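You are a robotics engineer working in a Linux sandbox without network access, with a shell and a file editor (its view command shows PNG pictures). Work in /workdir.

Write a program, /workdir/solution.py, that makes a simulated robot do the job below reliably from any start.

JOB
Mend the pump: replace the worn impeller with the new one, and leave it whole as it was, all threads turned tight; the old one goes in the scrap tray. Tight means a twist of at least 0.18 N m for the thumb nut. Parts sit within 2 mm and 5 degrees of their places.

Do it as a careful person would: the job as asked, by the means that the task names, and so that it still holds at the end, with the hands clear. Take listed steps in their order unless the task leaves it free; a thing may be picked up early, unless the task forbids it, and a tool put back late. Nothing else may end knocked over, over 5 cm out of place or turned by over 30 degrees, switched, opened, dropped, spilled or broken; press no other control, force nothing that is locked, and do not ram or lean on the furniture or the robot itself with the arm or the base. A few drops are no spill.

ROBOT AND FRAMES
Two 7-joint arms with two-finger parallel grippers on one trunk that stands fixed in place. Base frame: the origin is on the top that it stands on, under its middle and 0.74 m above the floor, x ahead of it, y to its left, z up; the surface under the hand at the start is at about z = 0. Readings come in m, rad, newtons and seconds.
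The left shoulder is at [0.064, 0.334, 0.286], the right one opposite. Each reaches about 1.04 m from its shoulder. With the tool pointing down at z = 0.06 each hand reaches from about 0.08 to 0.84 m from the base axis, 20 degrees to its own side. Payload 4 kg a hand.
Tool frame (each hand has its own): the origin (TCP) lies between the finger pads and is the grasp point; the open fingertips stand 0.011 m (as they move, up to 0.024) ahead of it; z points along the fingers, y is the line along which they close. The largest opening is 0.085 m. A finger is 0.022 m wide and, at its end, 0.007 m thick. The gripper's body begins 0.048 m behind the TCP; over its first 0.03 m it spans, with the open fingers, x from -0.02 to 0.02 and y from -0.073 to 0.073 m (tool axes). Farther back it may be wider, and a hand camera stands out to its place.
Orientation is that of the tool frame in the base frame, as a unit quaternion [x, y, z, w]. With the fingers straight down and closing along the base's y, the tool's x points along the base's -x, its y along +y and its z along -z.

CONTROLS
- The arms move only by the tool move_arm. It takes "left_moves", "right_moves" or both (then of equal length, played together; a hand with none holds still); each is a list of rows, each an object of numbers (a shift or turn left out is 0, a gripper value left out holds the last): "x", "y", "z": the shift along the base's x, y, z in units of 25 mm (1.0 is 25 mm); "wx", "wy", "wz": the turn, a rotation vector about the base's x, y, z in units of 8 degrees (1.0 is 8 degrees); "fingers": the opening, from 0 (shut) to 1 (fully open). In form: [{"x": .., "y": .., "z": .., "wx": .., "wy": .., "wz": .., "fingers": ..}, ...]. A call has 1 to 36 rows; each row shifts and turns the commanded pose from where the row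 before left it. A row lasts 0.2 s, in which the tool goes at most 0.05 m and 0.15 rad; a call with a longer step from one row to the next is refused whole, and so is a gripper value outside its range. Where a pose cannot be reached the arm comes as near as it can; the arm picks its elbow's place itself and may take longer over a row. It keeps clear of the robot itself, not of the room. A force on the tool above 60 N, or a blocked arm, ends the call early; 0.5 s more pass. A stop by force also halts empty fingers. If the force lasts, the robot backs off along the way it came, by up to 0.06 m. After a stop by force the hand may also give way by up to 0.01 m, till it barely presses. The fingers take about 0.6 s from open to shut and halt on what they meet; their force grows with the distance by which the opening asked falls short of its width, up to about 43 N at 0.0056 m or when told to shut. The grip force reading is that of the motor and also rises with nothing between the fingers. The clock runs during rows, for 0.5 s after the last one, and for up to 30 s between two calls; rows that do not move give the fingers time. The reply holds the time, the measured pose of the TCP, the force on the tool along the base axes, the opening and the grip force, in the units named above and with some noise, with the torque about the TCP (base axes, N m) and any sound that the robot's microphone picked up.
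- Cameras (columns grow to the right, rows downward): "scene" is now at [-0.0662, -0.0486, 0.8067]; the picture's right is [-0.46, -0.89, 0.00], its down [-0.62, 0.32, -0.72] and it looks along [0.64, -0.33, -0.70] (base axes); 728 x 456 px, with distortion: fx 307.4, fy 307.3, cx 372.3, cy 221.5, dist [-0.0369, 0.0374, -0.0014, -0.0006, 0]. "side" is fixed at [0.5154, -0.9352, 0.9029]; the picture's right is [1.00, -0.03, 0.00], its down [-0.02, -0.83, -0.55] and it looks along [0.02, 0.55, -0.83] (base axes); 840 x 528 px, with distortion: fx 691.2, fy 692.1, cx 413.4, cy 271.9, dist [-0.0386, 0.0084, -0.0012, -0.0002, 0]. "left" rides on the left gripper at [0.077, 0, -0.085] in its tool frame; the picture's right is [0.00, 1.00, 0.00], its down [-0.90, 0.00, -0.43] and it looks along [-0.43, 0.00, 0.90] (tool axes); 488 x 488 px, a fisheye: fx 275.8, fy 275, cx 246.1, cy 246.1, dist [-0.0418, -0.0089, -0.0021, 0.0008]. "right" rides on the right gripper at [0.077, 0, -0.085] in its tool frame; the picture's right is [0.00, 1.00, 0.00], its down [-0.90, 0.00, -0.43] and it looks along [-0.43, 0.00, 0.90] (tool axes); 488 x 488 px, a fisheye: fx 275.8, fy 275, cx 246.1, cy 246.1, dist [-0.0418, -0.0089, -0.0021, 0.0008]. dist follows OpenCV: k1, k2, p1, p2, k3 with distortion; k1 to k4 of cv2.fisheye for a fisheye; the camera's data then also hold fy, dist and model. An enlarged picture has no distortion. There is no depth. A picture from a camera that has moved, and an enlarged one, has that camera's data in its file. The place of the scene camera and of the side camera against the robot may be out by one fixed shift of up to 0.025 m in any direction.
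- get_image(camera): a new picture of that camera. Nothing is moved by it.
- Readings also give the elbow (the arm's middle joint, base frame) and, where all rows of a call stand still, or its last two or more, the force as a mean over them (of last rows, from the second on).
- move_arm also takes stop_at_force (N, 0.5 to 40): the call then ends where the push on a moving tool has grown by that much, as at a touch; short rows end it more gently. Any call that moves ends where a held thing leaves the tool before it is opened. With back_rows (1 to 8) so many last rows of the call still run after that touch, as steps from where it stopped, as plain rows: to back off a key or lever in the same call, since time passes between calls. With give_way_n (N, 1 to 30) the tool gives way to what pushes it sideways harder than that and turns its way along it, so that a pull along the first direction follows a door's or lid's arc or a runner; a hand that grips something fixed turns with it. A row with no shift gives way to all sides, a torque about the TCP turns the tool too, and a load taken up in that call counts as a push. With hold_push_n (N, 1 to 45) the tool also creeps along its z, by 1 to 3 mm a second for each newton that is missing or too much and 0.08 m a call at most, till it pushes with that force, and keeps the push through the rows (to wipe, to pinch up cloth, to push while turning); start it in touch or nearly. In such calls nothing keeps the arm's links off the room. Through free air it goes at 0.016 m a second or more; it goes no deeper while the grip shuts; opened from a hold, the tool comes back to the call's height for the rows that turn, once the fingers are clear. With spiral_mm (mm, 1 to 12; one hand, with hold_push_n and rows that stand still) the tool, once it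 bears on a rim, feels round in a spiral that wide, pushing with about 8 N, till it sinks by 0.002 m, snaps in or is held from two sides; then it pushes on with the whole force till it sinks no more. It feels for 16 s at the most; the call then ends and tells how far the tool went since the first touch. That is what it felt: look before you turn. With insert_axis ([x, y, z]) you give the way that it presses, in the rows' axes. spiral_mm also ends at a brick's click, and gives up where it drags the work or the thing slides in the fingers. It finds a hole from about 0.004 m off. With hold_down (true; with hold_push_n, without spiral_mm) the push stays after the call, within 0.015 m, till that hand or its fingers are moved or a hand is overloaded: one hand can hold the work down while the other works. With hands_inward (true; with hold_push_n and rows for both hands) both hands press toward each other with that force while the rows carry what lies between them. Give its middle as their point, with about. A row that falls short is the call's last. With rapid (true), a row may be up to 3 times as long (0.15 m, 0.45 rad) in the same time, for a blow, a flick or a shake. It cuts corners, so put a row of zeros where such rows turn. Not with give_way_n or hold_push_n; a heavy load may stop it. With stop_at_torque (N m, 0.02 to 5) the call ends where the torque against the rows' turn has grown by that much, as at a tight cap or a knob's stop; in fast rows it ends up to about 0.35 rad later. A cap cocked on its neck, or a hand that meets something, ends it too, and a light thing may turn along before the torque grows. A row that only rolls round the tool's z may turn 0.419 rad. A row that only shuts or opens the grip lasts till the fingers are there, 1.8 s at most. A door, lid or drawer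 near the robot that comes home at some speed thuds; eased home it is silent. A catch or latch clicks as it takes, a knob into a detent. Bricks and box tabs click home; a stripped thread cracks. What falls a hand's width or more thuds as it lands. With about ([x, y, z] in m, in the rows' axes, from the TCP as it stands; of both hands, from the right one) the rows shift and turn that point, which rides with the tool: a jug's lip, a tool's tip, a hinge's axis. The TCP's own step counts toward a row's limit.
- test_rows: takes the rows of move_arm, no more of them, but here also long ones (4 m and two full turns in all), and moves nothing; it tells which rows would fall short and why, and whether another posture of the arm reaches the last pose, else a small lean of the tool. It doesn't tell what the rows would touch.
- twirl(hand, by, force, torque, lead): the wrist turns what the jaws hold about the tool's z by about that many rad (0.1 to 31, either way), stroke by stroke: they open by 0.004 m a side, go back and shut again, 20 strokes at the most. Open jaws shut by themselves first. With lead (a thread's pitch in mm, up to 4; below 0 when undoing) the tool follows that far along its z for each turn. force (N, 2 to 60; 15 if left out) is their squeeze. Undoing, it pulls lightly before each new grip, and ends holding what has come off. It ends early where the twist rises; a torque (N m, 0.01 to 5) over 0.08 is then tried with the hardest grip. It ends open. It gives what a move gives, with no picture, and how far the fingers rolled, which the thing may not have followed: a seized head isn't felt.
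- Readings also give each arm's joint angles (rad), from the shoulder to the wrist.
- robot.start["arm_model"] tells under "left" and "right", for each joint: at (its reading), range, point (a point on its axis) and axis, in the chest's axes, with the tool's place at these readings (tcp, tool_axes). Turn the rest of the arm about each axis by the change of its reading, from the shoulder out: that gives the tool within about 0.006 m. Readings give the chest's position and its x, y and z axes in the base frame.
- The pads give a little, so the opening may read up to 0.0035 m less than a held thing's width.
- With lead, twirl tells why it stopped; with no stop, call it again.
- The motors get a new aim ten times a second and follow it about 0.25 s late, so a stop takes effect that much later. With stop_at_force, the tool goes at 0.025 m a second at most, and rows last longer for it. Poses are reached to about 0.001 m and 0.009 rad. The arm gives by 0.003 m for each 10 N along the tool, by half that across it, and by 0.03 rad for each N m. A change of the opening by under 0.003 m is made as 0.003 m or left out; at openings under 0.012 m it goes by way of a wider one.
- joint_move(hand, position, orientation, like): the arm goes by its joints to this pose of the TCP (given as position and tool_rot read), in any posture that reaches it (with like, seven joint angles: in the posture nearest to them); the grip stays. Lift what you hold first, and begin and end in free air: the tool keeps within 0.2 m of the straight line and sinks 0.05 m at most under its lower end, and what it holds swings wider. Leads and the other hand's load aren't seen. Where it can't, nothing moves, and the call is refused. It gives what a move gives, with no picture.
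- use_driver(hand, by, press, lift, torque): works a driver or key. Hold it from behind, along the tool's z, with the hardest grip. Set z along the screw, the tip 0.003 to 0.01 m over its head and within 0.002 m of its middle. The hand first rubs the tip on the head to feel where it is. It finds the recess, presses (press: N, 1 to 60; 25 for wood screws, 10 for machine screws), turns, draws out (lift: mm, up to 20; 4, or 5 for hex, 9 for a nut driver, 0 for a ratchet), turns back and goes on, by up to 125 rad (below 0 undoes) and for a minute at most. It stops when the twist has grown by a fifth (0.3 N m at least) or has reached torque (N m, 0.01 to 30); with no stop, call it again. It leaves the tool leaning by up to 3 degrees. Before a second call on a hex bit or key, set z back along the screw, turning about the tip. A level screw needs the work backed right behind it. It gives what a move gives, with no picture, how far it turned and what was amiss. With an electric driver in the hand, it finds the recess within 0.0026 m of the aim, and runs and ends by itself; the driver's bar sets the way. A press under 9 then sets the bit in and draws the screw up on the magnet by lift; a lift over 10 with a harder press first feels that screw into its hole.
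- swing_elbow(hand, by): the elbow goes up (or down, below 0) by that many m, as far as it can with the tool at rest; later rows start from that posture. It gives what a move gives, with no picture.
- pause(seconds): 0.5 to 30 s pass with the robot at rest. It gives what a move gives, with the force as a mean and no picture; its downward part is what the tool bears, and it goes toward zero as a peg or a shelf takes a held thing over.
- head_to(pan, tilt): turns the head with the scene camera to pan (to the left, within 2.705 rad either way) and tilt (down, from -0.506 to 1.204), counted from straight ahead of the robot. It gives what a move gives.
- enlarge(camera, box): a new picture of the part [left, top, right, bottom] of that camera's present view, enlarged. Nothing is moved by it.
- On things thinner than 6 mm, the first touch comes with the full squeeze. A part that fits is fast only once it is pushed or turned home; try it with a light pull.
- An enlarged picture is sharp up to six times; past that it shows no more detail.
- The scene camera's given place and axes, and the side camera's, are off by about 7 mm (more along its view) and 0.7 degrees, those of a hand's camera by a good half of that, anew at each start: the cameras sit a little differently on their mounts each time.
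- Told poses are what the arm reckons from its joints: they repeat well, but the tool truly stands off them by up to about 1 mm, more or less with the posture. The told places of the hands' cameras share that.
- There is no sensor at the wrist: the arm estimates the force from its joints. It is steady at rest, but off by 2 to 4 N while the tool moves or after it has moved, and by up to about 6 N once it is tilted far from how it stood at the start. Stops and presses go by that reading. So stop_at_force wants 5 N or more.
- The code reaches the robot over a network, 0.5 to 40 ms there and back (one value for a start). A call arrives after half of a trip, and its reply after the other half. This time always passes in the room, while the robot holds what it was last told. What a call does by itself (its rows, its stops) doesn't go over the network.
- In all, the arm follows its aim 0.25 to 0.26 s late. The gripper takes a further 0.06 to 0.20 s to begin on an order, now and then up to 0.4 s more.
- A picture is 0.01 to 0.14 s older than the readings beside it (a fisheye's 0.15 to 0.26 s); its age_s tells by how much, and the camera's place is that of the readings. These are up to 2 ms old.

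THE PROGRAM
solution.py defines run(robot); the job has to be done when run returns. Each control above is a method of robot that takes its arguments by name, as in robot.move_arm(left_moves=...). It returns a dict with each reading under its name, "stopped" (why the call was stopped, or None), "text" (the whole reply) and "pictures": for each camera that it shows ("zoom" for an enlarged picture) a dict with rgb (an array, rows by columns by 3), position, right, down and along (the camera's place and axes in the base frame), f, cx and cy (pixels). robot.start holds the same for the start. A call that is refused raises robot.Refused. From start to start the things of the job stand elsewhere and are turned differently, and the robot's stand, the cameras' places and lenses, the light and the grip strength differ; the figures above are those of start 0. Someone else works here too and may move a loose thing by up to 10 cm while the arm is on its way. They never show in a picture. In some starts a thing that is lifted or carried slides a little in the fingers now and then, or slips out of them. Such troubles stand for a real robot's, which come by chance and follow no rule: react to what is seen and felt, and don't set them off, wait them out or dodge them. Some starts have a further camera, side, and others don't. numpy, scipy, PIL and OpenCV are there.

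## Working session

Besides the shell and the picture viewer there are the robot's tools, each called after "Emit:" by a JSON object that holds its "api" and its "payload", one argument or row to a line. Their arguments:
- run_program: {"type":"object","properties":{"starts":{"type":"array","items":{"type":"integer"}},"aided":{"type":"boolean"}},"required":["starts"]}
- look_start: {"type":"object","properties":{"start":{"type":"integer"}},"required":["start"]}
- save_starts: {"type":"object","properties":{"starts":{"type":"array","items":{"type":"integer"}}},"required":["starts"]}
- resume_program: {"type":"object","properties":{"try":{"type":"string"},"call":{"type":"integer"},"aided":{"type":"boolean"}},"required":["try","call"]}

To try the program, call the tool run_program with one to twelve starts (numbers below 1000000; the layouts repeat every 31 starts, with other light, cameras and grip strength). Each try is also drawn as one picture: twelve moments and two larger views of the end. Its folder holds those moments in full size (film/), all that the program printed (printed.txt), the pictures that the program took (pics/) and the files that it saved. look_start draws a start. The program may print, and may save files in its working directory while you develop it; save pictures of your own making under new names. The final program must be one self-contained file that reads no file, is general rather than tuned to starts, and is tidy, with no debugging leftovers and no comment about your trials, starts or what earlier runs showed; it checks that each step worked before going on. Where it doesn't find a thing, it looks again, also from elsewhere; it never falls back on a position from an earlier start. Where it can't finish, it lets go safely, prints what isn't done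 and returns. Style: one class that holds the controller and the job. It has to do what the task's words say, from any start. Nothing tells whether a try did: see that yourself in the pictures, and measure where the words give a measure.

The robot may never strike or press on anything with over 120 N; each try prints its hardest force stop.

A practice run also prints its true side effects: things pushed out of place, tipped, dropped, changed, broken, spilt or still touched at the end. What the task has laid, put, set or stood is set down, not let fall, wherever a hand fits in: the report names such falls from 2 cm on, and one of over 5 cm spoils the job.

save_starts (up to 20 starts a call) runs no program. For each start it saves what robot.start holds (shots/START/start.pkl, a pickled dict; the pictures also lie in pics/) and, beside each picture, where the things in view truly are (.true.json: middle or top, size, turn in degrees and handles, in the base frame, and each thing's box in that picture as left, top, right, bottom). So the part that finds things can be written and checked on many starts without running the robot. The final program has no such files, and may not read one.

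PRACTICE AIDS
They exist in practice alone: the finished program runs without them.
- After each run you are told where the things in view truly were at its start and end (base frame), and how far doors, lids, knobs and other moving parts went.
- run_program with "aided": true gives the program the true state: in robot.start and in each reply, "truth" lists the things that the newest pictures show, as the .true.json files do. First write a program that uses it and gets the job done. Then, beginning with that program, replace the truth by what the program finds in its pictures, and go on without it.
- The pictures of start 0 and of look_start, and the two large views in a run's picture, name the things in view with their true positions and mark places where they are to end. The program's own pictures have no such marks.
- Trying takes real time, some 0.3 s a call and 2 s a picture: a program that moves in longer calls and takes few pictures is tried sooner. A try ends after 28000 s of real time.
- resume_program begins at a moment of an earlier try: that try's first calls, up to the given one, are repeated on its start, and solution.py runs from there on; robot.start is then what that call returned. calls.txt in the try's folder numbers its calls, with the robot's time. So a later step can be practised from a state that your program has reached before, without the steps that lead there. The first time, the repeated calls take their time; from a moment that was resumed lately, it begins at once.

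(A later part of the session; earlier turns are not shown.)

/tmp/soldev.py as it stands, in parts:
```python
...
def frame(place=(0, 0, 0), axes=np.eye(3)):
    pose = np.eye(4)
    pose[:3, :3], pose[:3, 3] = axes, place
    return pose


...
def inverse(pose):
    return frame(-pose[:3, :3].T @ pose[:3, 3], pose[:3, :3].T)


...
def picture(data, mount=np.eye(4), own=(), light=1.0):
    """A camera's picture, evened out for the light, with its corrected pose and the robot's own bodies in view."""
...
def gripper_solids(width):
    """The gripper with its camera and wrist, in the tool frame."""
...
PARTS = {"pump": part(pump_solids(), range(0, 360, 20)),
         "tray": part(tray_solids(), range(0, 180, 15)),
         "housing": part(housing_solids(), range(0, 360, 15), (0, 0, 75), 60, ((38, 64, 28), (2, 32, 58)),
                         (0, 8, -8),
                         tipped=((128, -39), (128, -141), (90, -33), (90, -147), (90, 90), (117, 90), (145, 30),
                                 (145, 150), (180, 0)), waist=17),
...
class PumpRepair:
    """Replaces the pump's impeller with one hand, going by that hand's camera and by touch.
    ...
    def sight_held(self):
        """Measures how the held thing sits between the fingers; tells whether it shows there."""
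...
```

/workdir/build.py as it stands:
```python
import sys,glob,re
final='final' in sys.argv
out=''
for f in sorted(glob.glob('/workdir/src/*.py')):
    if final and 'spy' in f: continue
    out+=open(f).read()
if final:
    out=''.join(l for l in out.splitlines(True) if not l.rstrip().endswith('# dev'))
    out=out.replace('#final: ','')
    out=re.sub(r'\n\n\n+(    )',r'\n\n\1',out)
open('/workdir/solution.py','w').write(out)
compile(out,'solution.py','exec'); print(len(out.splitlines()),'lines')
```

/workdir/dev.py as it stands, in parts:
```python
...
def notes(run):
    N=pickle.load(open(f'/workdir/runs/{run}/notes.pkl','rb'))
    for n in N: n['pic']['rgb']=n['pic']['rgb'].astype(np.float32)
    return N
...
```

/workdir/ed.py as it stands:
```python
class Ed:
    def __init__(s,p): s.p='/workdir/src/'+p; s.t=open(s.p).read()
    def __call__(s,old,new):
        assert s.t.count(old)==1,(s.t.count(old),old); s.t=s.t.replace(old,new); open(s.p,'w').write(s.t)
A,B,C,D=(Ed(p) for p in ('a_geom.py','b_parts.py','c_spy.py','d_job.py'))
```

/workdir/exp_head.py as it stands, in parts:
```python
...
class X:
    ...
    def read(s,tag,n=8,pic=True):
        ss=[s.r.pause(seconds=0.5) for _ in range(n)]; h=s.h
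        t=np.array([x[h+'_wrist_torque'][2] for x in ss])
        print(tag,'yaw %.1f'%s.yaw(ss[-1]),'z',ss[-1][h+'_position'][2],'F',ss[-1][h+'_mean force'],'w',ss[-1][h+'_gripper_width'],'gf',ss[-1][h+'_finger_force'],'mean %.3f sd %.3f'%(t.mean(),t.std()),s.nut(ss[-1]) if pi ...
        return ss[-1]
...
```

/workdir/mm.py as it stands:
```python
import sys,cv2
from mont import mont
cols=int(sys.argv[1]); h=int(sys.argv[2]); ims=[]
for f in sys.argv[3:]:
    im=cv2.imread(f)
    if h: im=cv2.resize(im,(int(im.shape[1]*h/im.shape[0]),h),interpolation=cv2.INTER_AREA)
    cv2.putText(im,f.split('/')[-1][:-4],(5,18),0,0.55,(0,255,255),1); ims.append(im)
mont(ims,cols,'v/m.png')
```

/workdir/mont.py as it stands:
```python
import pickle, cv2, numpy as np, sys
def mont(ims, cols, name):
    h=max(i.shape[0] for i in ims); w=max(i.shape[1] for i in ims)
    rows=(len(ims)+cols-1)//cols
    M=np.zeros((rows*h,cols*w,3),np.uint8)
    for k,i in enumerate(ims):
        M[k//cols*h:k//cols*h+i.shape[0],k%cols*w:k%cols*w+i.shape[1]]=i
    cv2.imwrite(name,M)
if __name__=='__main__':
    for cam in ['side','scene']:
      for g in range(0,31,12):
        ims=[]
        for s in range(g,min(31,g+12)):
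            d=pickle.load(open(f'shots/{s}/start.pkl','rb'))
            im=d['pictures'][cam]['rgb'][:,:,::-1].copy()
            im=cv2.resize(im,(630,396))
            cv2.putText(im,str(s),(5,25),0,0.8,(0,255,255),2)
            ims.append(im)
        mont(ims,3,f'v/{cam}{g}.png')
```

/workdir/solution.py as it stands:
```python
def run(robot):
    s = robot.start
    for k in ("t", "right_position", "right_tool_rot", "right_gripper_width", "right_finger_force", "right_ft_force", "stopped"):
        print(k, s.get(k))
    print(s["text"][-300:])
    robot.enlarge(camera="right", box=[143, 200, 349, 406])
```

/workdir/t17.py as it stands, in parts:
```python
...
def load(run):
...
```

View /workdir/v/m.png

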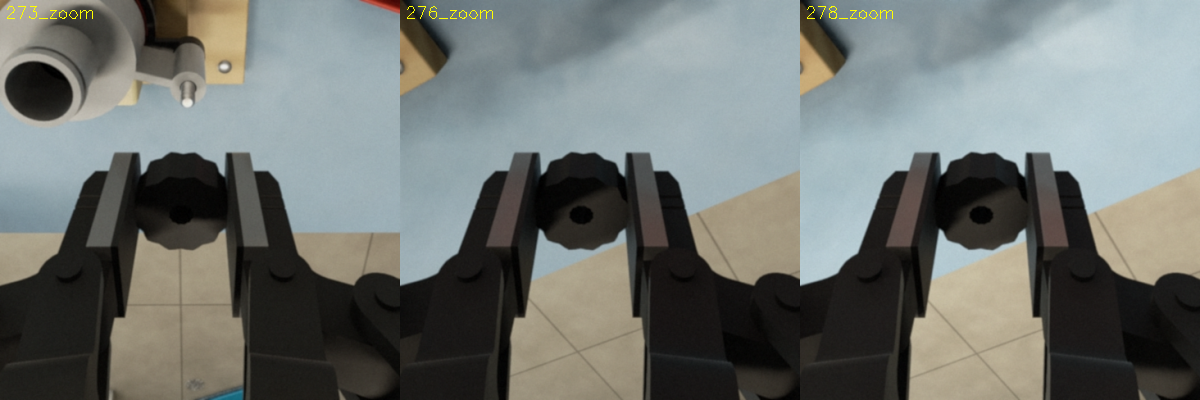

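Emit:
{"api": "resume_program", "payload": {
  "try": "057_start43409",
  "call": 239
}}

```text
start 43409: the program ran to its end; ended at 360 s after 1 calls; force stops 0; side effects: pump nut1 is still touched; picture: runs/062_start43409/film.png
truly, at the start (base frame, m): pump gasket middle [0.523, -0.453, 0.074], turned -45.0 degrees; pump housing middle [0.534, -0.442, 0.107], turned -45.0 degrees; new impeller middle [0.426, -0.345, 0.013], turned 101.0 degrees; thumb nut middle [0.478, -0.427, 0.116], turned -45.0 degrees; thumb nut middle [0.549, -0.498, 0.116], turned -45.0 degrees; scrap tray top [0.693, -0.58, 0.004], turned -62.0 degrees; pump leaflet middle [0.751, -0.244, 0.133], turned -50.0 degrees
truly, at the end (base frame, m): pump gasket middle [0.523, -0.453, 0.074], turned -45.0 degrees; pump housing middle [0.534, -0.442, 0.107], turned -45.0 degrees; new impeller middle [0.426, -0.345, 0.013], turned 101.0 degrees; thumb nut middle [0.358, -0.413, 0.007], turned 137.0 degrees; thumb nut middle [0.561, -0.618, 0.097], turned 104.0 degrees; scrap tray top [0.693, -0.58, 0.004], turned -62.0 degrees; scrap tray middle [0.693, -0.58, 0.013], turned -62.0 degrees; descaler box middle [0.812, -0.878, 0.021], turned 48.0 degrees; pump leaflet middle [0.751, -0.244, 0.133], turned -50.0 degrees; address label middle [0.964, -0.725, 0.075], turned -45.0 degrees; label feeder middle [0.983, -0.707, 0.038], turned -45.0 degrees
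t 360.1
right_position [0.5615, -0.6182, 0.1136]
right_tool_rot [0.991, 0.132, 0.0, -0.001]
right_gripper_width 0.0261
right_finger_force 44.3
right_ft_force [0.1, -1.4, -0.7]
stopped None
3.45 times; it has an f, cx and cy of its own
```

```bash
cd /workdir && ls runs/062_start43409/pics | tr '\n' ' '; echo; diff <(head -239 runs/057_start43409/calls.txt) <(head -239 runs/062_start43409/calls.txt) | head -20; cat runs/062_start43409/pics/277_zoom.json; echo; python3 mm.py 3 400 runs/057_start43409/pics/174_zoom.png runs/057_start43409/pics/275_zoom.png $(ls runs/062_start43409/pics/*zoom.png | tail -2 | head -1)
```

```text
277_zoom.json 277_zoom.png 278_zoom.json 278_zoom.png 
{"position": [0.6353, -0.5982, 0.1981], "right": [0.2631, -0.9648, -0.0007], "down": [-0.8703, -0.2378, 0.4313], "along": [-0.4163, -0.1129, -0.9023], "f": 952.2, "cx": 292.7, "cy": -20.8, "age_s": 0.184}
```

View /workdir/v/m.png

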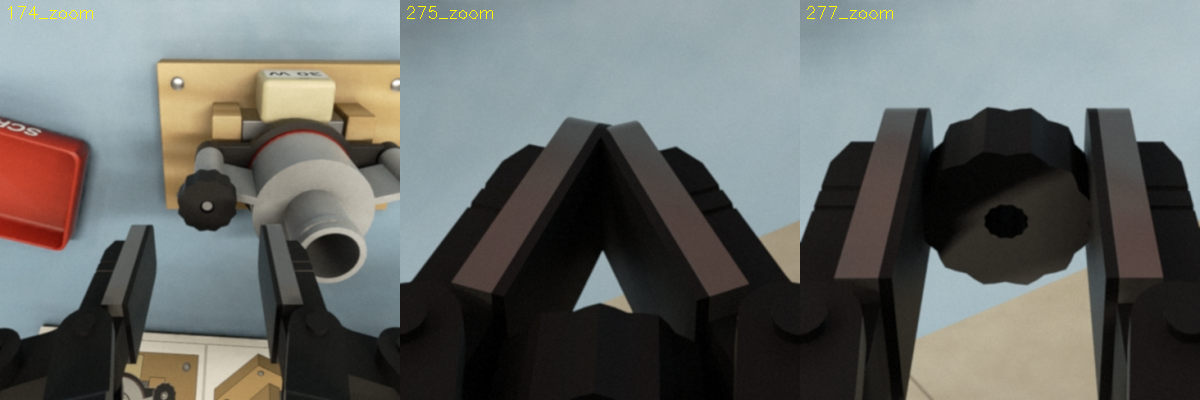

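```bash
cd /workdir && python3 build.py && cat > t33.py <<'EOF'
import pickle,sys,re,json,numpy as np,cv2
sys.path.insert(0,'/tmp')
import soldev as S
MM=S.MM
class R:
    def note(s,*a): pass
def job(run,st):
    index,count,saved=pickle.load(open(f'runs/{run}/state{st}.pkl','rb'))
    j=S.PumpRepair.__new__(S.PumpRepair); j.__dict__.update(saved); j.robot=R()
    j.log=lambda *a: print('   ',*[np.round(x,2) if not isinstance(x,str) else x for x in a])
    return j
def held(j,name,pic,width):
    tool=pic['own'][0][1]
    j.tool=lambda state=None: tool; j.look_at=lambda n,p: pic
    j.held=name; j.place.pop(name,None); j.hold_width=width
    j.in_hand=S.frame([0,0,S.PARTS[name]['grip']],S.DOWN)
    return j.sight_held()
run='058_start34102'
for x in pickle.load(open(f'runs/{run}/notes.pkl','rb')):
    if x['n'] in (334,367,400,433,467):
        j=job(run,4); print(x['n'],held(j,x['name'],dict(x['pic'],rgb=x['pic']['rgb'].astype(np.float32)),0.014))
run='058_start43409'
for f in ('runs/057_start43409/pics/275_zoom','runs/062_start43409/pics/277_zoom'):
    j=job(run,1)
    d=json.load(open(f+'.json')); d['rgb']=cv2.imread(f+'.png')[:,:,::-1]
    pic=S.picture(d,j.mount,[],j.light); tool=pic['told']@S.inverse(j.camera)
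    pic['own']=[(S.gripper_solids(0.0255),tool)]
    print(f,held(j,'second nut',pic,0.0255))
EOF
python3 t33.py
```

```text
1808 lines
    SLID new impeller
    held new impeller [ 0.   0.  39.5] -> [-0.76  0.06 39.66] [ 1.33 -0.12] 0.74
334 True
    held new impeller [ 0.   0.  39.5] -> [-0.18 -0.32 39.42] [1.72 0.38] 0.75
367 True
    held new impeller [ 0.   0.  39.5] -> [-0.04 -0.21 39.42] [2.36 0.28] 0.75
400 True
    held new impeller [ 0.   0.  39.5] -> [-0.83 -0.54 39.65] [1.96 0.97] 0.74
433 True
    held new impeller [ 0.   0.  39.5] -> [-0.41 -0.25 39.71] [1.88 0.38] 0.84
467 True
    SLID second nut
    held second nut [ 0.   0.  24.8] -> [-9.84 -1.01 28.32] [28.05  1.79] 0.52
runs/057_start43409/pics/275_zoom True
    held second nut [ 0.   0.  24.8] -> [-0.78  0.19 23.03] [0.04 0.01] 0.94
runs/062_start43409/pics/277_zoom True
```

```bash
cd /workdir && cat > /tmp/e.py <<'EOF'
from ed import *
D('''        before = self.in_hand  # dev
        if merit > self.FOUND:
            self.in_hand''','''        before = self.in_hand  # dev
        found = merit > self.FOUND + 0.1
        if found:
            self.in_hand''')
D('''np.degrees(self.in_hand[:2, 2]), merit)  # dev
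        return merit > self.FOUND
''','''np.degrees(self.in_hand[:2, 2]), merit)  # dev
        return found
''')
EOF
PYTHONPATH=. python3 /tmp/e.py && python3 build.py && cp solution.py /tmp/soldev.py && python3 t33.py | grep "True\|False" && cat drops.json && python3 -c "
for l,k in zip((0,1,2,3,4,5,6,8,10,11,12,13),range(1500,3000,100)): print(31*k+l,end=', ')"
```

```text
1809 lines
334 True
367 True
400 True
433 True
467 True
runs/057_start43409/pics/275_zoom False
runs/062_start43409/pics/277_zoom True
{"per_step":0,"rate":0.0,"parts":[]}
46500, 49601, 52702, 55803, 58904, 62005, 65106, 68208, 71310, 74411, 77512, 80613, 
```

Emit:
{"api": "run_program", "payload": {
  "starts": [46500,49601,52702,55803,58904,62005,65106,68208,71310,74411,77512,80613],
  "aided": true
}}

```text
start 46500: the program ran to its end; ended at 834 s after 611 calls; force stops 0; side effects: none; picture: runs/063_start46500/film.png
truly, at the start (base frame, m): pump gasket middle [0.523, -0.453, 0.074], turned -45.0 degrees; pump housing middle [0.534, -0.442, 0.107], turned -45.0 degrees; new impeller middle [0.598, -0.39, 0.013], turned 108.0 degrees; thumb nut middle [0.478, -0.427, 0.116], turned -45.0 degrees; thumb nut middle [0.549, -0.498, 0.116], turned -45.0 degrees; scrap tray top [0.692, -0.515, 0.004], turned -46.0 degrees
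truly, at the end (base frame, m): pump gasket middle [0.523, -0.453, 0.074], turned -45.0 degrees; pump housing middle [0.535, -0.442, 0.107], turned -45.0 degrees; new impeller middle [0.523, -0.453, 0.093], turned 108.0 degrees; thumb nut middle [0.478, -0.427, 0.116], turned -94.0 degrees; thumb nut middle [0.549, -0.498, 0.116], turned -91.0 degrees; worn impeller middle [0.674, -0.51, 0.017], turned -45.0 degrees; scrap tray top [0.693, -0.515, 0.004], turned -46.0 degrees; scrap tray middle [0.693, -0.515, 0.013], turned -46.0 degrees; pump leaflet middle [0.777, -0.359, 0.133], turned -45.0 degrees

start 49601: the program ran to its end; ended at 846 s after 623 calls; force stops 0; side effects: none; picture: runs/063_start49601/film.png
truly, at the start (base frame, m): pump gasket middle [0.523, -0.453, 0.074], turned -45.0 degrees; pump housing middle [0.534, -0.442, 0.107], turned -45.0 degrees; new impeller middle [0.363, -0.352, 0.013], turned -104.0 degrees; thumb nut middle [0.478, -0.427, 0.116], turned -45.0 degrees; thumb nut middle [0.549, -0.498, 0.116], turned -45.0 degrees; scrap tray top [0.656, -0.584, 0.004], turned -77.0 degrees; pump leaflet middle [0.641, -0.218, 0.133], turned -49.0 degrees; scrap tray middle [0.656, -0.584, 0.013], turned -77.0 degrees
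truly, at the end (base frame, m): pump gasket middle [0.522, -0.453, 0.074], turned -45.0 degrees; pump housing middle [0.534, -0.442, 0.107], turned -46.0 degrees; new impeller middle [0.523, -0.453, 0.093], turned -103.0 degrees; thumb nut middle [0.478, -0.427, 0.116], turned -96.0 degrees; thumb nut middle [0.549, -0.498, 0.116], turned -99.0 degrees; worn impeller middle [0.643, -0.568, 0.017], turned -46.0 degrees; scrap tray top [0.656, -0.584, 0.004], turned -77.0 degrees; scrap tray middle [0.656, -0.584, 0.013], turned -77.0 degrees; pump leaflet middle [0.641, -0.218, 0.133], turned -49.0 degrees

start 52702: the program ran to its end; ended at 868 s after 633 calls; force stops 0; side effects: none; picture: runs/063_start52702/film.png
truly, at the start (base frame, m): pump gasket middle [0.524, 0.523, 0.074], turned 45.0 degrees; pump housing middle [0.512, 0.534, 0.107], turned 45.0 degrees; new impeller middle [0.412, 0.385, 0.013], turned -32.0 degrees; thumb nut middle [0.498, 0.478, 0.116], turned 45.0 degrees; thumb nut middle [0.568, 0.549, 0.116], turned 45.0 degrees; scrap tray top [0.652, 0.659, 0.004], turned 37.0 degrees; pump leaflet middle [0.288, 0.644, 0.133], turned 49.0 degrees
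truly, at the end (base frame, m): pump gasket middle [0.524, 0.523, 0.074], turned 45.0 degrees; pump housing middle [0.513, 0.535, 0.107], turned 45.0 degrees; new impeller middle [0.524, 0.523, 0.093], turned -32.0 degrees; thumb nut middle [0.498, 0.478, 0.116], turned -135.0 degrees; thumb nut middle [0.568, 0.549, 0.116], turned 28.0 degrees; worn impeller middle [0.629, 0.647, 0.017], turned 45.0 degrees; scrap tray top [0.652, 0.659, 0.004], turned 37.0 degrees; scrap tray middle [0.652, 0.659, 0.013], turned 37.0 degrees; pump leaflet middle [0.288, 0.644, 0.133], turned 49.0 degrees

start 55803: the program ran to its end; ended at 822 s after 630 calls; force stops 0; side effects: none; picture: runs/063_start55803/film.png
truly, at the start (base frame, m): pump gasket middle [0.523, -0.453, 0.074], turned -45.0 degrees; pump housing middle [0.534, -0.442, 0.107], turned -45.0 degrees; new impeller middle [0.398, -0.325, 0.013], turned -112.0 degrees; thumb nut middle [0.478, -0.427, 0.116], turned -45.0 degrees; thumb nut middle [0.549, -0.498, 0.116], turned -45.0 degrees; scrap tray top [0.63, -0.612, 0.004], turned -55.0 degrees; pump leaflet middle [0.656, -0.201, 0.133], turned -33.0 degrees
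truly, at the end (base frame, m): pump gasket middle [0.523, -0.453, 0.074], turned -45.0 degrees; pump housing middle [0.534, -0.442, 0.107], turned -45.0 degrees; new impeller middle [0.523, -0.453, 0.093], turned -112.0 degrees; thumb nut middle [0.478, -0.427, 0.116], turned 72.0 degrees; thumb nut middle [0.549, -0.498, 0.116], turned 77.0 degrees; worn impeller middle [0.611, -0.599, 0.017], turned -45.0 degrees; scrap tray top [0.631, -0.612, 0.004], turned -55.0 degrees; scrap tray middle [0.631, -0.612, 0.013], turned -55.0 degrees; pump leaflet middle [0.656, -0.201, 0.133], turned -33.0 degrees

start 58904: the program ran to its end; ended at 824 s after 623 calls; force stops 0; side effects: none; picture: runs/063_start58904/film.png
truly, at the start (base frame, m): pump gasket middle [0.558, -0.489, 0.074], turned -45.0 degrees; pump housing middle [0.569, -0.477, 0.107], turned -45.0 degrees; new impeller middle [0.501, -0.319, 0.013], turned 19.0 degrees; thumb nut middle [0.513, -0.462, 0.116], turned -45.0 degrees; thumb nut middle [0.584, -0.533, 0.116], turned -45.0 degrees; scrap tray top [0.658, -0.633, 0.004], turned -43.0 degrees; pump leaflet middle [0.759, -0.26, 0.133], turned -37.0 degrees
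truly, at the end (base frame, m): pump gasket middle [0.558, -0.489, 0.074], turned -45.0 degrees; pump housing middle [0.57, -0.477, 0.107], turned -45.0 degrees; new impeller middle [0.558, -0.489, 0.093], turned 18.0 degrees; thumb nut middle [0.513, -0.462, 0.116], turned -96.0 degrees; thumb nut middle [0.584, -0.533, 0.116], turned 73.0 degrees; worn impeller middle [0.637, -0.622, 0.017], turned -45.0 degrees; scrap tray top [0.658, -0.633, 0.004], turned -43.0 degrees; scrap tray middle [0.658, -0.633, 0.013], turned -43.0 degrees; pump leaflet middle [0.759, -0.26, 0.133], turned -37.0 degrees

start 62005: the program ran to its end; ended at 914 s after 654 calls; force stops 0; side effects: none; picture: runs/063_start62005/film.png
truly, at the start (base frame, m): pump gasket middle [0.558, -0.418, 0.074], turned -45.0 degrees; pump housing middle [0.569, -0.406, 0.107], turned -45.0 degrees; new impeller middle [0.426, -0.441, 0.013], turned -117.0 degrees; thumb nut middle [0.513, -0.392, 0.116], turned -45.0 degrees; thumb nut middle [0.584, -0.462, 0.116], turned -45.0 degrees; scrap tray top [0.67, -0.534, 0.004], turned 73.0 degrees; pump leaflet middle [0.772, -0.328, 0.133], turned -48.0 degrees
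truly, at the end (base frame, m): pump gasket middle [0.558, -0.418, 0.074], turned -45.0 degrees; pump housing middle [0.569, -0.407, 0.107], turned -45.0 degrees; new impeller middle [0.558, -0.418, 0.093], turned -121.0 degrees; thumb nut middle [0.513, -0.392, 0.116], turned 76.0 degrees; thumb nut middle [0.584, -0.462, 0.116], turned 80.0 degrees; worn impeller middle [0.667, -0.511, 0.017], turned -46.0 degrees; scrap tray top [0.67, -0.534, 0.004], turned 73.0 degrees; scrap tray middle [0.67, -0.534, 0.013], turned 73.0 degrees; pump leaflet middle [0.772, -0.328, 0.133], turned -48.0 degrees
#368 SLIP housing

start 65106: the program ran to its end; ended at 851 s after 612 calls; force stops 0; side effects: none; picture: runs/063_start65106/film.png
truly, at the start (base frame, m): pump gasket middle [0.558, -0.418, 0.074], turned -45.0 degrees; pump housing middle [0.569, -0.406, 0.107], turned -45.0 degrees; new impeller middle [0.651, -0.296, 0.013], turned 25.0 degrees; thumb nut middle [0.513, -0.392, 0.116], turned -45.0 degrees; thumb nut middle [0.584, -0.462, 0.116], turned -45.0 degrees; scrap tray top [0.706, -0.51, 0.004], turned -42.0 degrees; pump leaflet middle [0.769, -0.194, 0.133], turned -41.0 degrees
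truly, at the end (base frame, m): pump gasket middle [0.558, -0.418, 0.074], turned -45.0 degrees; pump housing middle [0.57, -0.406, 0.107], turned -45.0 degrees; new impeller middle [0.558, -0.418, 0.093], turned 26.0 degrees; thumb nut middle [0.513, -0.392, 0.116], turned -94.0 degrees; thumb nut middle [0.584, -0.462, 0.116], turned -95.0 degrees; worn impeller middle [0.686, -0.497, 0.017], turned -53.0 degrees; scrap tray top [0.706, -0.51, 0.004], turned -42.0 degrees; scrap tray middle [0.706, -0.51, 0.013], turned -42.0 degrees; pump leaflet middle [0.769, -0.194, 0.133], turned -41.0 degrees

start 68208: the program ran to its end; ended at 856 s after 621 calls; force stops 0; side effects: none; picture: runs/063_start68208/film.png
truly, at the start (base frame, m): pump gasket middle [0.558, -0.418, 0.074], turned -45.0 degrees; pump housing middle [0.569, -0.406, 0.107], turned -45.0 degrees; new impeller middle [0.536, -0.585, 0.013], turned -92.0 degrees; thumb nut middle [0.513, -0.392, 0.116], turned -45.0 degrees; thumb nut middle [0.584, -0.462, 0.116], turned -45.0 degrees; scrap tray top [0.74, -0.573, 0.004], turned -21.0 degrees
truly, at the end (base frame, m): pump gasket middle [0.558, -0.418, 0.074], turned -45.0 degrees; pump housing middle [0.569, -0.407, 0.107], turned -45.0 degrees; new impeller middle [0.558, -0.418, 0.093], turned -62.0 degrees; thumb nut middle [0.513, -0.392, 0.116], turned -92.0 degrees; thumb nut middle [0.584, -0.462, 0.116], turned -80.0 degrees; worn impeller middle [0.716, -0.573, 0.017], turned -46.0 degrees; scrap tray top [0.74, -0.573, 0.004], turned -21.0 degrees; scrap tray middle [0.74, -0.573, 0.013], turned -21.0 degrees; pump leaflet middle [0.767, -0.252, 0.133], turned -61.0 degrees
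#33 UNFLIP

start 71310: the program ran to its end; ended at 836 s after 625 calls; force stops 0; side effects: none; picture: runs/063_start71310/film.png
truly, at the start (base frame, m): pump gasket middle [0.558, -0.489, 0.074], turned -45.0 degrees; pump housing middle [0.569, -0.477, 0.107], turned -45.0 degrees; new impeller middle [0.316, -0.423, 0.013], turned -43.0 degrees; thumb nut middle [0.513, -0.462, 0.116], turned -45.0 degrees; thumb nut middle [0.584, -0.533, 0.116], turned -45.0 degrees; scrap tray top [0.651, -0.652, 0.004], turned -70.0 degrees; pump leaflet middle [0.713, -0.247, 0.133], turned -44.0 degrees; scrap tray middle [0.651, -0.652, 0.013], turned -70.0 degrees
truly, at the end (base frame, m): pump gasket middle [0.558, -0.489, 0.074], turned -45.0 degrees; pump housing middle [0.569, -0.478, 0.107], turned -45.0 degrees; new impeller middle [0.558, -0.489, 0.093], turned -44.0 degrees; thumb nut middle [0.513, -0.462, 0.116], turned 75.0 degrees; thumb nut middle [0.584, -0.533, 0.116], turned 82.0 degrees; worn impeller middle [0.639, -0.631, 0.017], turned -33.0 degrees; scrap tray top [0.652, -0.652, 0.004], turned -70.0 degrees; scrap tray middle [0.652, -0.652, 0.013], turned -70.0 degrees; pump leaflet middle [0.713, -0.247, 0.133], turned -44.0 degrees

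start 74411: the program ran to its end; ended at 842 s after 625 calls; force stops 0; side effects: none; picture: runs/063_start74411/film.png
truly, at the start (base frame, m): pump gasket middle [0.523, -0.453, 0.074], turned -45.0 degrees; pump housing middle [0.534, -0.442, 0.107], turned -45.0 degrees; new impeller middle [0.381, -0.293, 0.013], turned 89.0 degrees; thumb nut middle [0.478, -0.427, 0.116], turned -45.0 degrees; thumb nut middle [0.549, -0.498, 0.116], turned -45.0 degrees; scrap tray top [0.662, -0.626, 0.004], turned -39.0 degrees; pump leaflet middle [0.68, -0.246, 0.133], turned -50.0 degrees
truly, at the end (base frame, m): pump gasket middle [0.523, -0.453, 0.074], turned -45.0 degrees; pump housing middle [0.534, -0.443, 0.107], turned -45.0 degrees; new impeller middle [0.523, -0.453, 0.093], turned 89.0 degrees; thumb nut middle [0.478, -0.427, 0.116], turned 77.0 degrees; thumb nut middle [0.549, -0.498, 0.116], turned 73.0 degrees; worn impeller middle [0.639, -0.615, 0.017], turned -45.0 degrees; scrap tray top [0.662, -0.626, 0.004], turned -39.0 degrees; scrap tray middle [0.662, -0.626, 0.013], turned -39.0 degrees; pump leaflet middle [0.68, -0.246, 0.133], turned -50.0 degrees

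start 77512: the program ran to its end; ended at 850 s after 647 calls; force stops 0; side effects: none; picture: runs/063_start77512/film.png
truly, at the start (base frame, m): pump gasket middle [0.558, -0.418, 0.074], turned -45.0 degrees; pump housing middle [0.569, -0.406, 0.107], turned -45.0 degrees; new impeller middle [0.533, -0.564, 0.013], turned -157.0 degrees; thumb nut middle [0.513, -0.392, 0.116], turned -45.0 degrees; thumb nut middle [0.584, -0.462, 0.116], turned -45.0 degrees; scrap tray top [0.687, -0.546, 0.004], turned -53.0 degrees
truly, at the end (base frame, m): pump gasket middle [0.558, -0.418, 0.074], turned -45.0 degrees; pump housing middle [0.569, -0.406, 0.107], turned -45.0 degrees; new impeller middle [0.558, -0.418, 0.093], turned -157.0 degrees; thumb nut middle [0.513, -0.392, 0.116], turned 82.0 degrees; thumb nut middle [0.584, -0.462, 0.116], turned 106.0 degrees; worn impeller middle [0.668, -0.53, 0.017], turned -45.0 degrees; scrap tray top [0.687, -0.546, 0.004], turned -53.0 degrees; scrap tray middle [0.687, -0.546, 0.013], turned -53.0 degrees; pump leaflet middle [0.746, -0.247, 0.133], turned -55.0 degrees
#268 SLIP housing

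start 80613: the program ran to its end; ended at 862 s after 623 calls; force stops 0; side effects: none; picture: runs/063_start80613/film.png
truly, at the start (base frame, m): pump gasket middle [0.593, -0.453, 0.074], turned -45.0 degrees; pump housing middle [0.605, -0.442, 0.107], turned -45.0 degrees; new impeller middle [0.441, -0.42, 0.013], turned 101.0 degrees; thumb nut middle [0.549, -0.427, 0.116], turned -45.0 degrees; thumb nut middle [0.619, -0.498, 0.116], turned -45.0 degrees; scrap tray top [0.765, -0.586, 0.004], turned -70.0 degrees
truly, at the end (base frame, m): pump gasket middle [0.593, -0.453, 0.074], turned -45.0 degrees; pump housing middle [0.605, -0.441, 0.107], turned -45.0 degrees; new impeller middle [0.593, -0.453, 0.093], turned 101.0 degrees; thumb nut middle [0.549, -0.427, 0.116], turned -99.0 degrees; thumb nut middle [0.619, -0.498, 0.116], turned 79.0 degrees; worn impeller middle [0.745, -0.567, 0.017], turned -46.0 degrees; scrap tray top [0.765, -0.586, 0.004], turned -70.0 degrees; scrap tray middle [0.765, -0.586, 0.013], turned -70.0 degrees; pump leaflet middle [0.72, -0.23, 0.133], turned -42.0 degrees
```

```bash
cd /workdir && python3 build.py final && python3 -c "import ast;ast.parse(open('solution.py').read())" && awk 'length>120{print FNR": "length}' solution.py; grep -c "dev\b\|Spy\|self.log\|pickle\|open(\|truth\|traceback\|#final" solution.py; diff final_solution_v2.py solution.py; cp solution.py final_solution_v3.py; rm -rf src_v9; cp -r src src_v9; md5sum solution.py; python3 -c "
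import os
s=[31*k+l for l,k in zip((14,15,17,18,19,20,24,25,9,2,7,16),range(3100,5000,100))]
print(s,[n for n in s if any(r.endswith('start%d'%n) for r in os.listdir('runs'))])"
```

```text
1645 lines
0
917c917,920
<         """Fits a thing to a picture; returns how well it fits, from 0 to 1, and its pose."""
---
>         """Fits a thing to a picture; returns how well it fits, from 0 to 1, and its pose.
> 
>         The colours of a held thing count for little, since it hangs in the gripper's shadow.
>         """
922c925,926
<         alike = -pose[2, 2] if boss_on_top(name, pose, pic) else likeness(solids, pose, pic, self.ground, others)
---
>         alike = min(likeness(solids, pose, pic, self.ground, others) + 0.8 * (name == self.held), 1)
>         alike = -pose[2, 2] if boss_on_top(name, pose, pic) else alike
1006c1010
<         if merit < 0.55:
---
>         if merit < self.SURE:
1012c1016,1017
<         if merit > self.FOUND:
---
>         found = merit > self.FOUND + 0.1
>         if found:
1014c1019
<         return merit > self.FOUND
---
>         return found
4f4da97ff5e0094a4bb9cc85c99c889d  solution.py
[96114, 99215, 102317, 105418, 108519, 111620, 114724, 117825, 120909, 124002, 127107, 130216] []
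```

Emit:
{"api": "run_program", "payload": {
  "starts": [96114,99215,102317,105418,108519,111620,114724,117825,120909,124002,127107,130216]
}}

```text
start 96114: the program ran to its end; ended at 851 s after 601 calls; force stops 0; side effects: none; picture: runs/064_start96114/film.png
truly, at the start (base frame, m): pump gasket middle [0.523, -0.453, 0.074], turned -45.0 degrees; pump housing middle [0.534, -0.442, 0.107], turned -45.0 degrees; new impeller middle [0.466, -0.276, 0.013], turned 162.0 degrees; thumb nut middle [0.478, -0.427, 0.116], turned -45.0 degrees; thumb nut middle [0.549, -0.498, 0.116], turned -45.0 degrees; scrap tray top [0.689, -0.562, 0.004], turned -72.0 degrees
truly, at the end (base frame, m): pump gasket middle [0.523, -0.453, 0.074], turned -45.0 degrees; pump housing middle [0.534, -0.442, 0.107], turned -45.0 degrees; new impeller middle [0.523, -0.453, 0.093], turned 163.0 degrees; thumb nut middle [0.478, -0.427, 0.116], turned -96.0 degrees; thumb nut middle [0.549, -0.498, 0.116], turned -95.0 degrees; worn impeller middle [0.676, -0.546, 0.017], turned -46.0 degrees; scrap tray top [0.689, -0.563, 0.004], turned -72.0 degrees; scrap tray middle [0.689, -0.563, 0.013], turned -72.0 degrees; pump leaflet middle [0.772, -0.343, 0.133], turned -51.0 degrees

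start 99215: the program ran to its end; ended at 833 s after 618 calls; force stops 0; side effects: none; picture: runs/064_start99215/film.png
truly, at the start (base frame, m): pump gasket middle [0.593, -0.453, 0.074], turned -45.0 degrees; pump housing middle [0.605, -0.442, 0.107], turned -45.0 degrees; new impeller middle [0.423, -0.447, 0.013], turned 152.0 degrees; thumb nut middle [0.549, -0.427, 0.116], turned -45.0 degrees; thumb nut middle [0.619, -0.498, 0.116], turned -45.0 degrees; scrap tray top [0.769, -0.596, 0.004], turned -69.0 degrees
truly, at the end (base frame, m): pump gasket middle [0.593, -0.453, 0.074], turned -45.0 degrees; pump housing middle [0.605, -0.442, 0.107], turned -45.0 degrees; new impeller middle [0.593, -0.453, 0.093], turned 151.0 degrees; thumb nut middle [0.549, -0.427, 0.116], turned 78.0 degrees; thumb nut middle [0.619, -0.498, 0.116], turned 74.0 degrees; worn impeller middle [0.756, -0.579, 0.017], turned -46.0 degrees; scrap tray top [0.769, -0.596, 0.004], turned -69.0 degrees; pump leaflet middle [0.763, -0.295, 0.133], turned -44.0 degrees; scrap tray middle [0.769, -0.596, 0.013], turned -69.0 degrees

start 102317: the program ran to its end; ended at 837 s after 611 calls; force stops 0; side effects: none; picture: runs/064_start102317/film.png
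truly, at the start (base frame, m): pump gasket middle [0.558, -0.418, 0.074], turned -45.0 degrees; pump housing middle [0.569, -0.406, 0.107], turned -45.0 degrees; new impeller middle [0.416, -0.405, 0.013], turned 67.0 degrees; thumb nut middle [0.513, -0.392, 0.116], turned -45.0 degrees; thumb nut middle [0.584, -0.462, 0.116], turned -45.0 degrees; scrap tray top [0.729, -0.574, 0.004], turned -60.0 degrees; pump leaflet middle [0.714, -0.197, 0.133], turned -45.0 degrees
truly, at the end (base frame, m): pump gasket middle [0.558, -0.418, 0.074], turned -45.0 degrees; pump housing middle [0.569, -0.406, 0.107], turned -45.0 degrees; new impeller middle [0.558, -0.418, 0.093], turned 67.0 degrees; thumb nut middle [0.513, -0.392, 0.116], turned 77.0 degrees; thumb nut middle [0.584, -0.462, 0.116], turned -97.0 degrees; worn impeller middle [0.712, -0.558, 0.017], turned -46.0 degrees; scrap tray top [0.729, -0.574, 0.004], turned -60.0 degrees; scrap tray middle [0.729, -0.574, 0.013], turned -60.0 degrees; pump leaflet middle [0.714, -0.197, 0.133], turned -45.0 degrees

start 105418: the program ran to its end; ended at 820 s after 612 calls; force stops 0; side effects: none; picture: runs/064_start105418/film.png
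truly, at the start (base frame, m): pump gasket middle [0.558, -0.489, 0.074], turned -45.0 degrees; pump housing middle [0.569, -0.477, 0.107], turned -45.0 degrees; new impeller middle [0.623, -0.388, 0.013], turned 108.0 degrees; thumb nut middle [0.513, -0.462, 0.116], turned -45.0 degrees; thumb nut middle [0.584, -0.533, 0.116], turned -45.0 degrees; scrap tray top [0.755, -0.511, 0.004], turned -40.0 degrees
truly, at the end (base frame, m): pump gasket middle [0.558, -0.489, 0.074], turned -45.0 degrees; pump housing middle [0.569, -0.477, 0.107], turned -45.0 degrees; new impeller middle [0.558, -0.489, 0.093], turned 106.0 degrees; thumb nut middle [0.513, -0.462, 0.116], turned -92.0 degrees; thumb nut middle [0.584, -0.533, 0.116], turned 78.0 degrees; worn impeller middle [0.736, -0.5, 0.017], turned -46.0 degrees; scrap tray top [0.755, -0.511, 0.004], turned -40.0 degrees; scrap tray middle [0.755, -0.511, 0.013], turned -40.0 degrees; pump leaflet middle [0.798, -0.291, 0.133], turned -41.0 degrees

start 108519: the program ran to its end; ended at 872 s after 643 calls; force stops 0; side effects: none; picture: runs/064_start108519/film.png
truly, at the start (base frame, m): pump gasket middle [0.558, -0.418, 0.074], turned -45.0 degrees; pump housing middle [0.569, -0.406, 0.107], turned -45.0 degrees; new impeller middle [0.453, -0.474, 0.013], turned 72.0 degrees; thumb nut middle [0.513, -0.392, 0.116], turned -45.0 degrees; thumb nut middle [0.584, -0.462, 0.116], turned -45.0 degrees; scrap tray top [0.711, -0.548, 0.004], turned -25.0 degrees
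truly, at the end (base frame, m): pump gasket middle [0.558, -0.418, 0.074], turned -45.0 degrees; pump housing middle [0.57, -0.406, 0.107], turned -45.0 degrees; new impeller middle [0.558, -0.418, 0.093], turned 73.0 degrees; thumb nut middle [0.513, -0.392, 0.116], turned 71.0 degrees; thumb nut middle [0.584, -0.462, 0.116], turned 102.0 degrees; worn impeller middle [0.684, -0.54, 0.017], turned -45.0 degrees; scrap tray top [0.711, -0.548, 0.004], turned -25.0 degrees; scrap tray middle [0.711, -0.548, 0.013], turned -25.0 degrees; pump leaflet middle [0.829, -0.296, 0.133], turned -42.0 degrees

start 111620: the program ran to its end; ended at 812 s after 613 calls; force stops 0; side effects: none; picture: runs/064_start111620/film.png
truly, at the start (base frame, m): pump gasket middle [0.558, -0.418, 0.074], turned -45.0 degrees; pump housing middle [0.569, -0.406, 0.107], turned -45.0 degrees; new impeller middle [0.43, -0.472, 0.013], turned -157.0 degrees; thumb nut middle [0.513, -0.392, 0.116], turned -45.0 degrees; thumb nut middle [0.584, -0.462, 0.116], turned -45.0 degrees; scrap tray top [0.63, -0.59, 0.004], turned -53.0 degrees; scrap tray middle [0.63, -0.59, 0.013], turned -53.0 degrees
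truly, at the end (base frame, m): pump gasket middle [0.558, -0.418, 0.074], turned -45.0 degrees; pump housing middle [0.57, -0.407, 0.107], turned -45.0 degrees; new impeller middle [0.558, -0.418, 0.093], turned -158.0 degrees; thumb nut middle [0.513, -0.392, 0.116], turned -96.0 degrees; thumb nut middle [0.584, -0.462, 0.116], turned 106.0 degrees; worn impeller middle [0.612, -0.576, 0.017], turned -46.0 degrees; scrap tray top [0.631, -0.59, 0.004], turned -53.0 degrees; pump leaflet middle [0.746, -0.304, 0.133], turned -47.0 degrees; scrap tray middle [0.631, -0.59, 0.013], turned -53.0 degrees

start 114724: the program ran to its end; ended at 963 s after 703 calls; force stops 0; side effects: none; picture: runs/064_start114724/film.png
truly, at the start (base frame, m): pump gasket middle [0.593, -0.453, 0.074], turned -45.0 degrees; pump housing middle [0.605, -0.442, 0.107], turned -45.0 degrees; new impeller middle [0.551, -0.313, 0.013], turned -167.0 degrees; thumb nut middle [0.549, -0.427, 0.116], turned -45.0 degrees; thumb nut middle [0.619, -0.498, 0.116], turned -45.0 degrees; scrap tray top [0.623, -0.621, 0.004], turned -147.0 degrees
truly, at the end (base frame, m): pump gasket middle [0.593, -0.453, 0.074], turned -45.0 degrees; pump housing middle [0.605, -0.443, 0.107], turned -45.0 degrees; new impeller middle [0.593, -0.453, 0.093], turned -167.0 degrees; thumb nut middle [0.549, -0.427, 0.116], turned -1.0 degrees; thumb nut middle [0.619, -0.498, 0.116], turned 88.0 degrees; worn impeller middle [0.603, -0.625, 0.017], turned -45.0 degrees; scrap tray top [0.623, -0.621, 0.004], turned -147.0 degrees; scrap tray middle [0.623, -0.621, 0.013], turned -147.0 degrees; pump leaflet middle [0.839, -0.361, 0.133], turned -37.0 degrees

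start 117825: the program ran to its end; ended at 839 s after 597 calls; force stops 0; side effects: none; picture: runs/064_start117825/film.png
truly, at the start (base frame, m): pump gasket middle [0.523, -0.453, 0.074], turned -45.0 degrees; pump housing middle [0.534, -0.442, 0.107], turned -45.0 degrees; new impeller middle [0.369, -0.437, 0.013], turned -100.0 degrees; thumb nut middle [0.478, -0.427, 0.116], turned -45.0 degrees; thumb nut middle [0.549, -0.498, 0.116], turned -45.0 degrees; scrap tray top [0.706, -0.612, 0.004], turned -42.0 degrees; pump leaflet middle [0.661, -0.208, 0.133], turned -53.0 degrees
truly, at the end (base frame, m): pump gasket middle [0.523, -0.453, 0.074], turned -45.0 degrees; pump housing middle [0.534, -0.442, 0.107], turned -45.0 degrees; new impeller middle [0.523, -0.453, 0.093], turned -100.0 degrees; thumb nut middle [0.478, -0.427, 0.116], turned -92.0 degrees; thumb nut middle [0.549, -0.498, 0.116], turned -90.0 degrees; worn impeller middle [0.685, -0.599, 0.017], turned -46.0 degrees; scrap tray top [0.706, -0.612, 0.004], turned -42.0 degrees; scrap tray middle [0.706, -0.612, 0.013], turned -42.0 degrees; pump leaflet middle [0.661, -0.208, 0.133], turned -53.0 degrees

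start 120909: the program ran to its end; ended at 823 s after 611 calls; force stops 0; side effects: none; picture: runs/064_start120909/film.png
truly, at the start (base frame, m): pump gasket middle [0.523, -0.453, 0.074], turned -45.0 degrees; pump housing middle [0.534, -0.442, 0.107], turned -45.0 degrees; new impeller middle [0.426, -0.345, 0.013], turned 101.0 degrees; thumb nut middle [0.478, -0.427, 0.116], turned -45.0 degrees; thumb nut middle [0.549, -0.498, 0.116], turned -45.0 degrees; scrap tray top [0.693, -0.58, 0.004], turned -62.0 degrees
truly, at the end (base frame, m): pump gasket middle [0.523, -0.453, 0.074], turned -45.0 degrees; pump housing middle [0.534, -0.442, 0.107], turned -45.0 degrees; new impeller middle [0.523, -0.453, 0.093], turned 101.0 degrees; thumb nut middle [0.478, -0.427, 0.116], turned 78.0 degrees; thumb nut middle [0.549, -0.498, 0.116], turned -91.0 degrees; worn impeller middle [0.676, -0.565, 0.017], turned -46.0 degrees; scrap tray top [0.693, -0.58, 0.004], turned -62.0 degrees; scrap tray middle [0.693, -0.58, 0.013], turned -62.0 degrees; pump leaflet middle [0.751, -0.244, 0.133], turned -50.0 degrees

start 124002: the program ran to its end; ended at 855 s after 603 calls; force stops 0; side effects: none; picture: runs/064_start124002/film.png
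truly, at the start (base frame, m): pump gasket middle [0.524, 0.523, 0.074], turned 45.0 degrees; pump housing middle [0.512, 0.534, 0.107], turned 45.0 degrees; new impeller middle [0.412, 0.385, 0.013], turned -32.0 degrees; thumb nut middle [0.498, 0.478, 0.116], turned 45.0 degrees; thumb nut middle [0.569, 0.549, 0.116], turned 45.0 degrees; scrap tray top [0.652, 0.659, 0.004], turned 37.0 degrees; pump leaflet middle [0.288, 0.644, 0.133], turned 49.0 degrees; scrap tray middle [0.652, 0.659, 0.013], turned 37.0 degrees
truly, at the end (base frame, m): pump gasket middle [0.524, 0.523, 0.074], turned 45.0 degrees; pump housing middle [0.512, 0.535, 0.107], turned 45.0 degrees; new impeller middle [0.524, 0.523, 0.093], turned -32.0 degrees; thumb nut middle [0.498, 0.478, 0.116], turned 58.0 degrees; thumb nut middle [0.569, 0.549, 0.116], turned 29.0 degrees; worn impeller middle [0.629, 0.658, 0.017], turned 46.0 degrees; scrap tray top [0.652, 0.659, 0.004], turned 37.0 degrees; scrap tray middle [0.652, 0.659, 0.013], turned 37.0 degrees; pump leaflet middle [0.288, 0.644, 0.133], turned 49.0 degrees

start 127107: the program ran to its end; ended at 812 s after 608 calls; force stops 0; side effects: none; picture: runs/064_start127107/film.png
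truly, at the start (base frame, m): pump gasket middle [0.558, -0.418, 0.074], turned -45.0 degrees; pump housing middle [0.569, -0.406, 0.107], turned -45.0 degrees; new impeller middle [0.459, -0.293, 0.013], turned 173.0 degrees; thumb nut middle [0.513, -0.392, 0.116], turned -45.0 degrees; thumb nut middle [0.584, -0.462, 0.116], turned -45.0 degrees; scrap tray top [0.65, -0.611, 0.004], turned -67.0 degrees; pump leaflet middle [0.667, -0.204, 0.133], turned -44.0 degrees
truly, at the end (base frame, m): pump gasket middle [0.558, -0.418, 0.074], turned -45.0 degrees; pump housing middle [0.569, -0.407, 0.107], turned -45.0 degrees; new impeller middle [0.558, -0.418, 0.093], turned 173.0 degrees; thumb nut middle [0.513, -0.392, 0.116], turned -96.0 degrees; thumb nut middle [0.584, -0.462, 0.116], turned 67.0 degrees; worn impeller middle [0.633, -0.596, 0.017], turned -46.0 degrees; scrap tray top [0.65, -0.611, 0.004], turned -67.0 degrees; scrap tray middle [0.65, -0.611, 0.013], turned -67.0 degrees; pump leaflet middle [0.667, -0.204, 0.133], turned -44.0 degrees

start 130216: the program ran to its end; ended at 831 s after 611 calls; force stops 0; side effects: none; picture: runs/064_start130216/film.png
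truly, at the start (base frame, m): pump gasket middle [0.523, -0.453, 0.074], turned -45.0 degrees; pump housing middle [0.534, -0.442, 0.107], turned -45.0 degrees; new impeller middle [0.559, -0.35, 0.013], turned 58.0 degrees; thumb nut middle [0.478, -0.427, 0.116], turned -45.0 degrees; thumb nut middle [0.549, -0.498, 0.116], turned -45.0 degrees; scrap tray top [0.705, -0.565, 0.004], turned -33.0 degrees; pump leaflet middle [0.672, -0.199, 0.133], turned -58.0 degrees; scrap tray middle [0.705, -0.565, 0.013], turned -33.0 degrees
truly, at the end (base frame, m): pump gasket middle [0.522, -0.454, 0.074], turned -45.0 degrees; pump housing middle [0.534, -0.442, 0.107], turned -45.0 degrees; new impeller middle [0.523, -0.453, 0.093], turned 88.0 degrees; thumb nut middle [0.478, -0.427, 0.116], turned 74.0 degrees; thumb nut middle [0.549, -0.498, 0.116], turned 76.0 degrees; worn impeller middle [0.683, -0.56, 0.017], turned -45.0 degrees; scrap tray top [0.705, -0.565, 0.004], turned -33.0 degrees; scrap tray middle [0.705, -0.565, 0.013], turned -33.0 degrees; pump leaflet middle [0.672, -0.199, 0.133], turned -58.0 degrees
```

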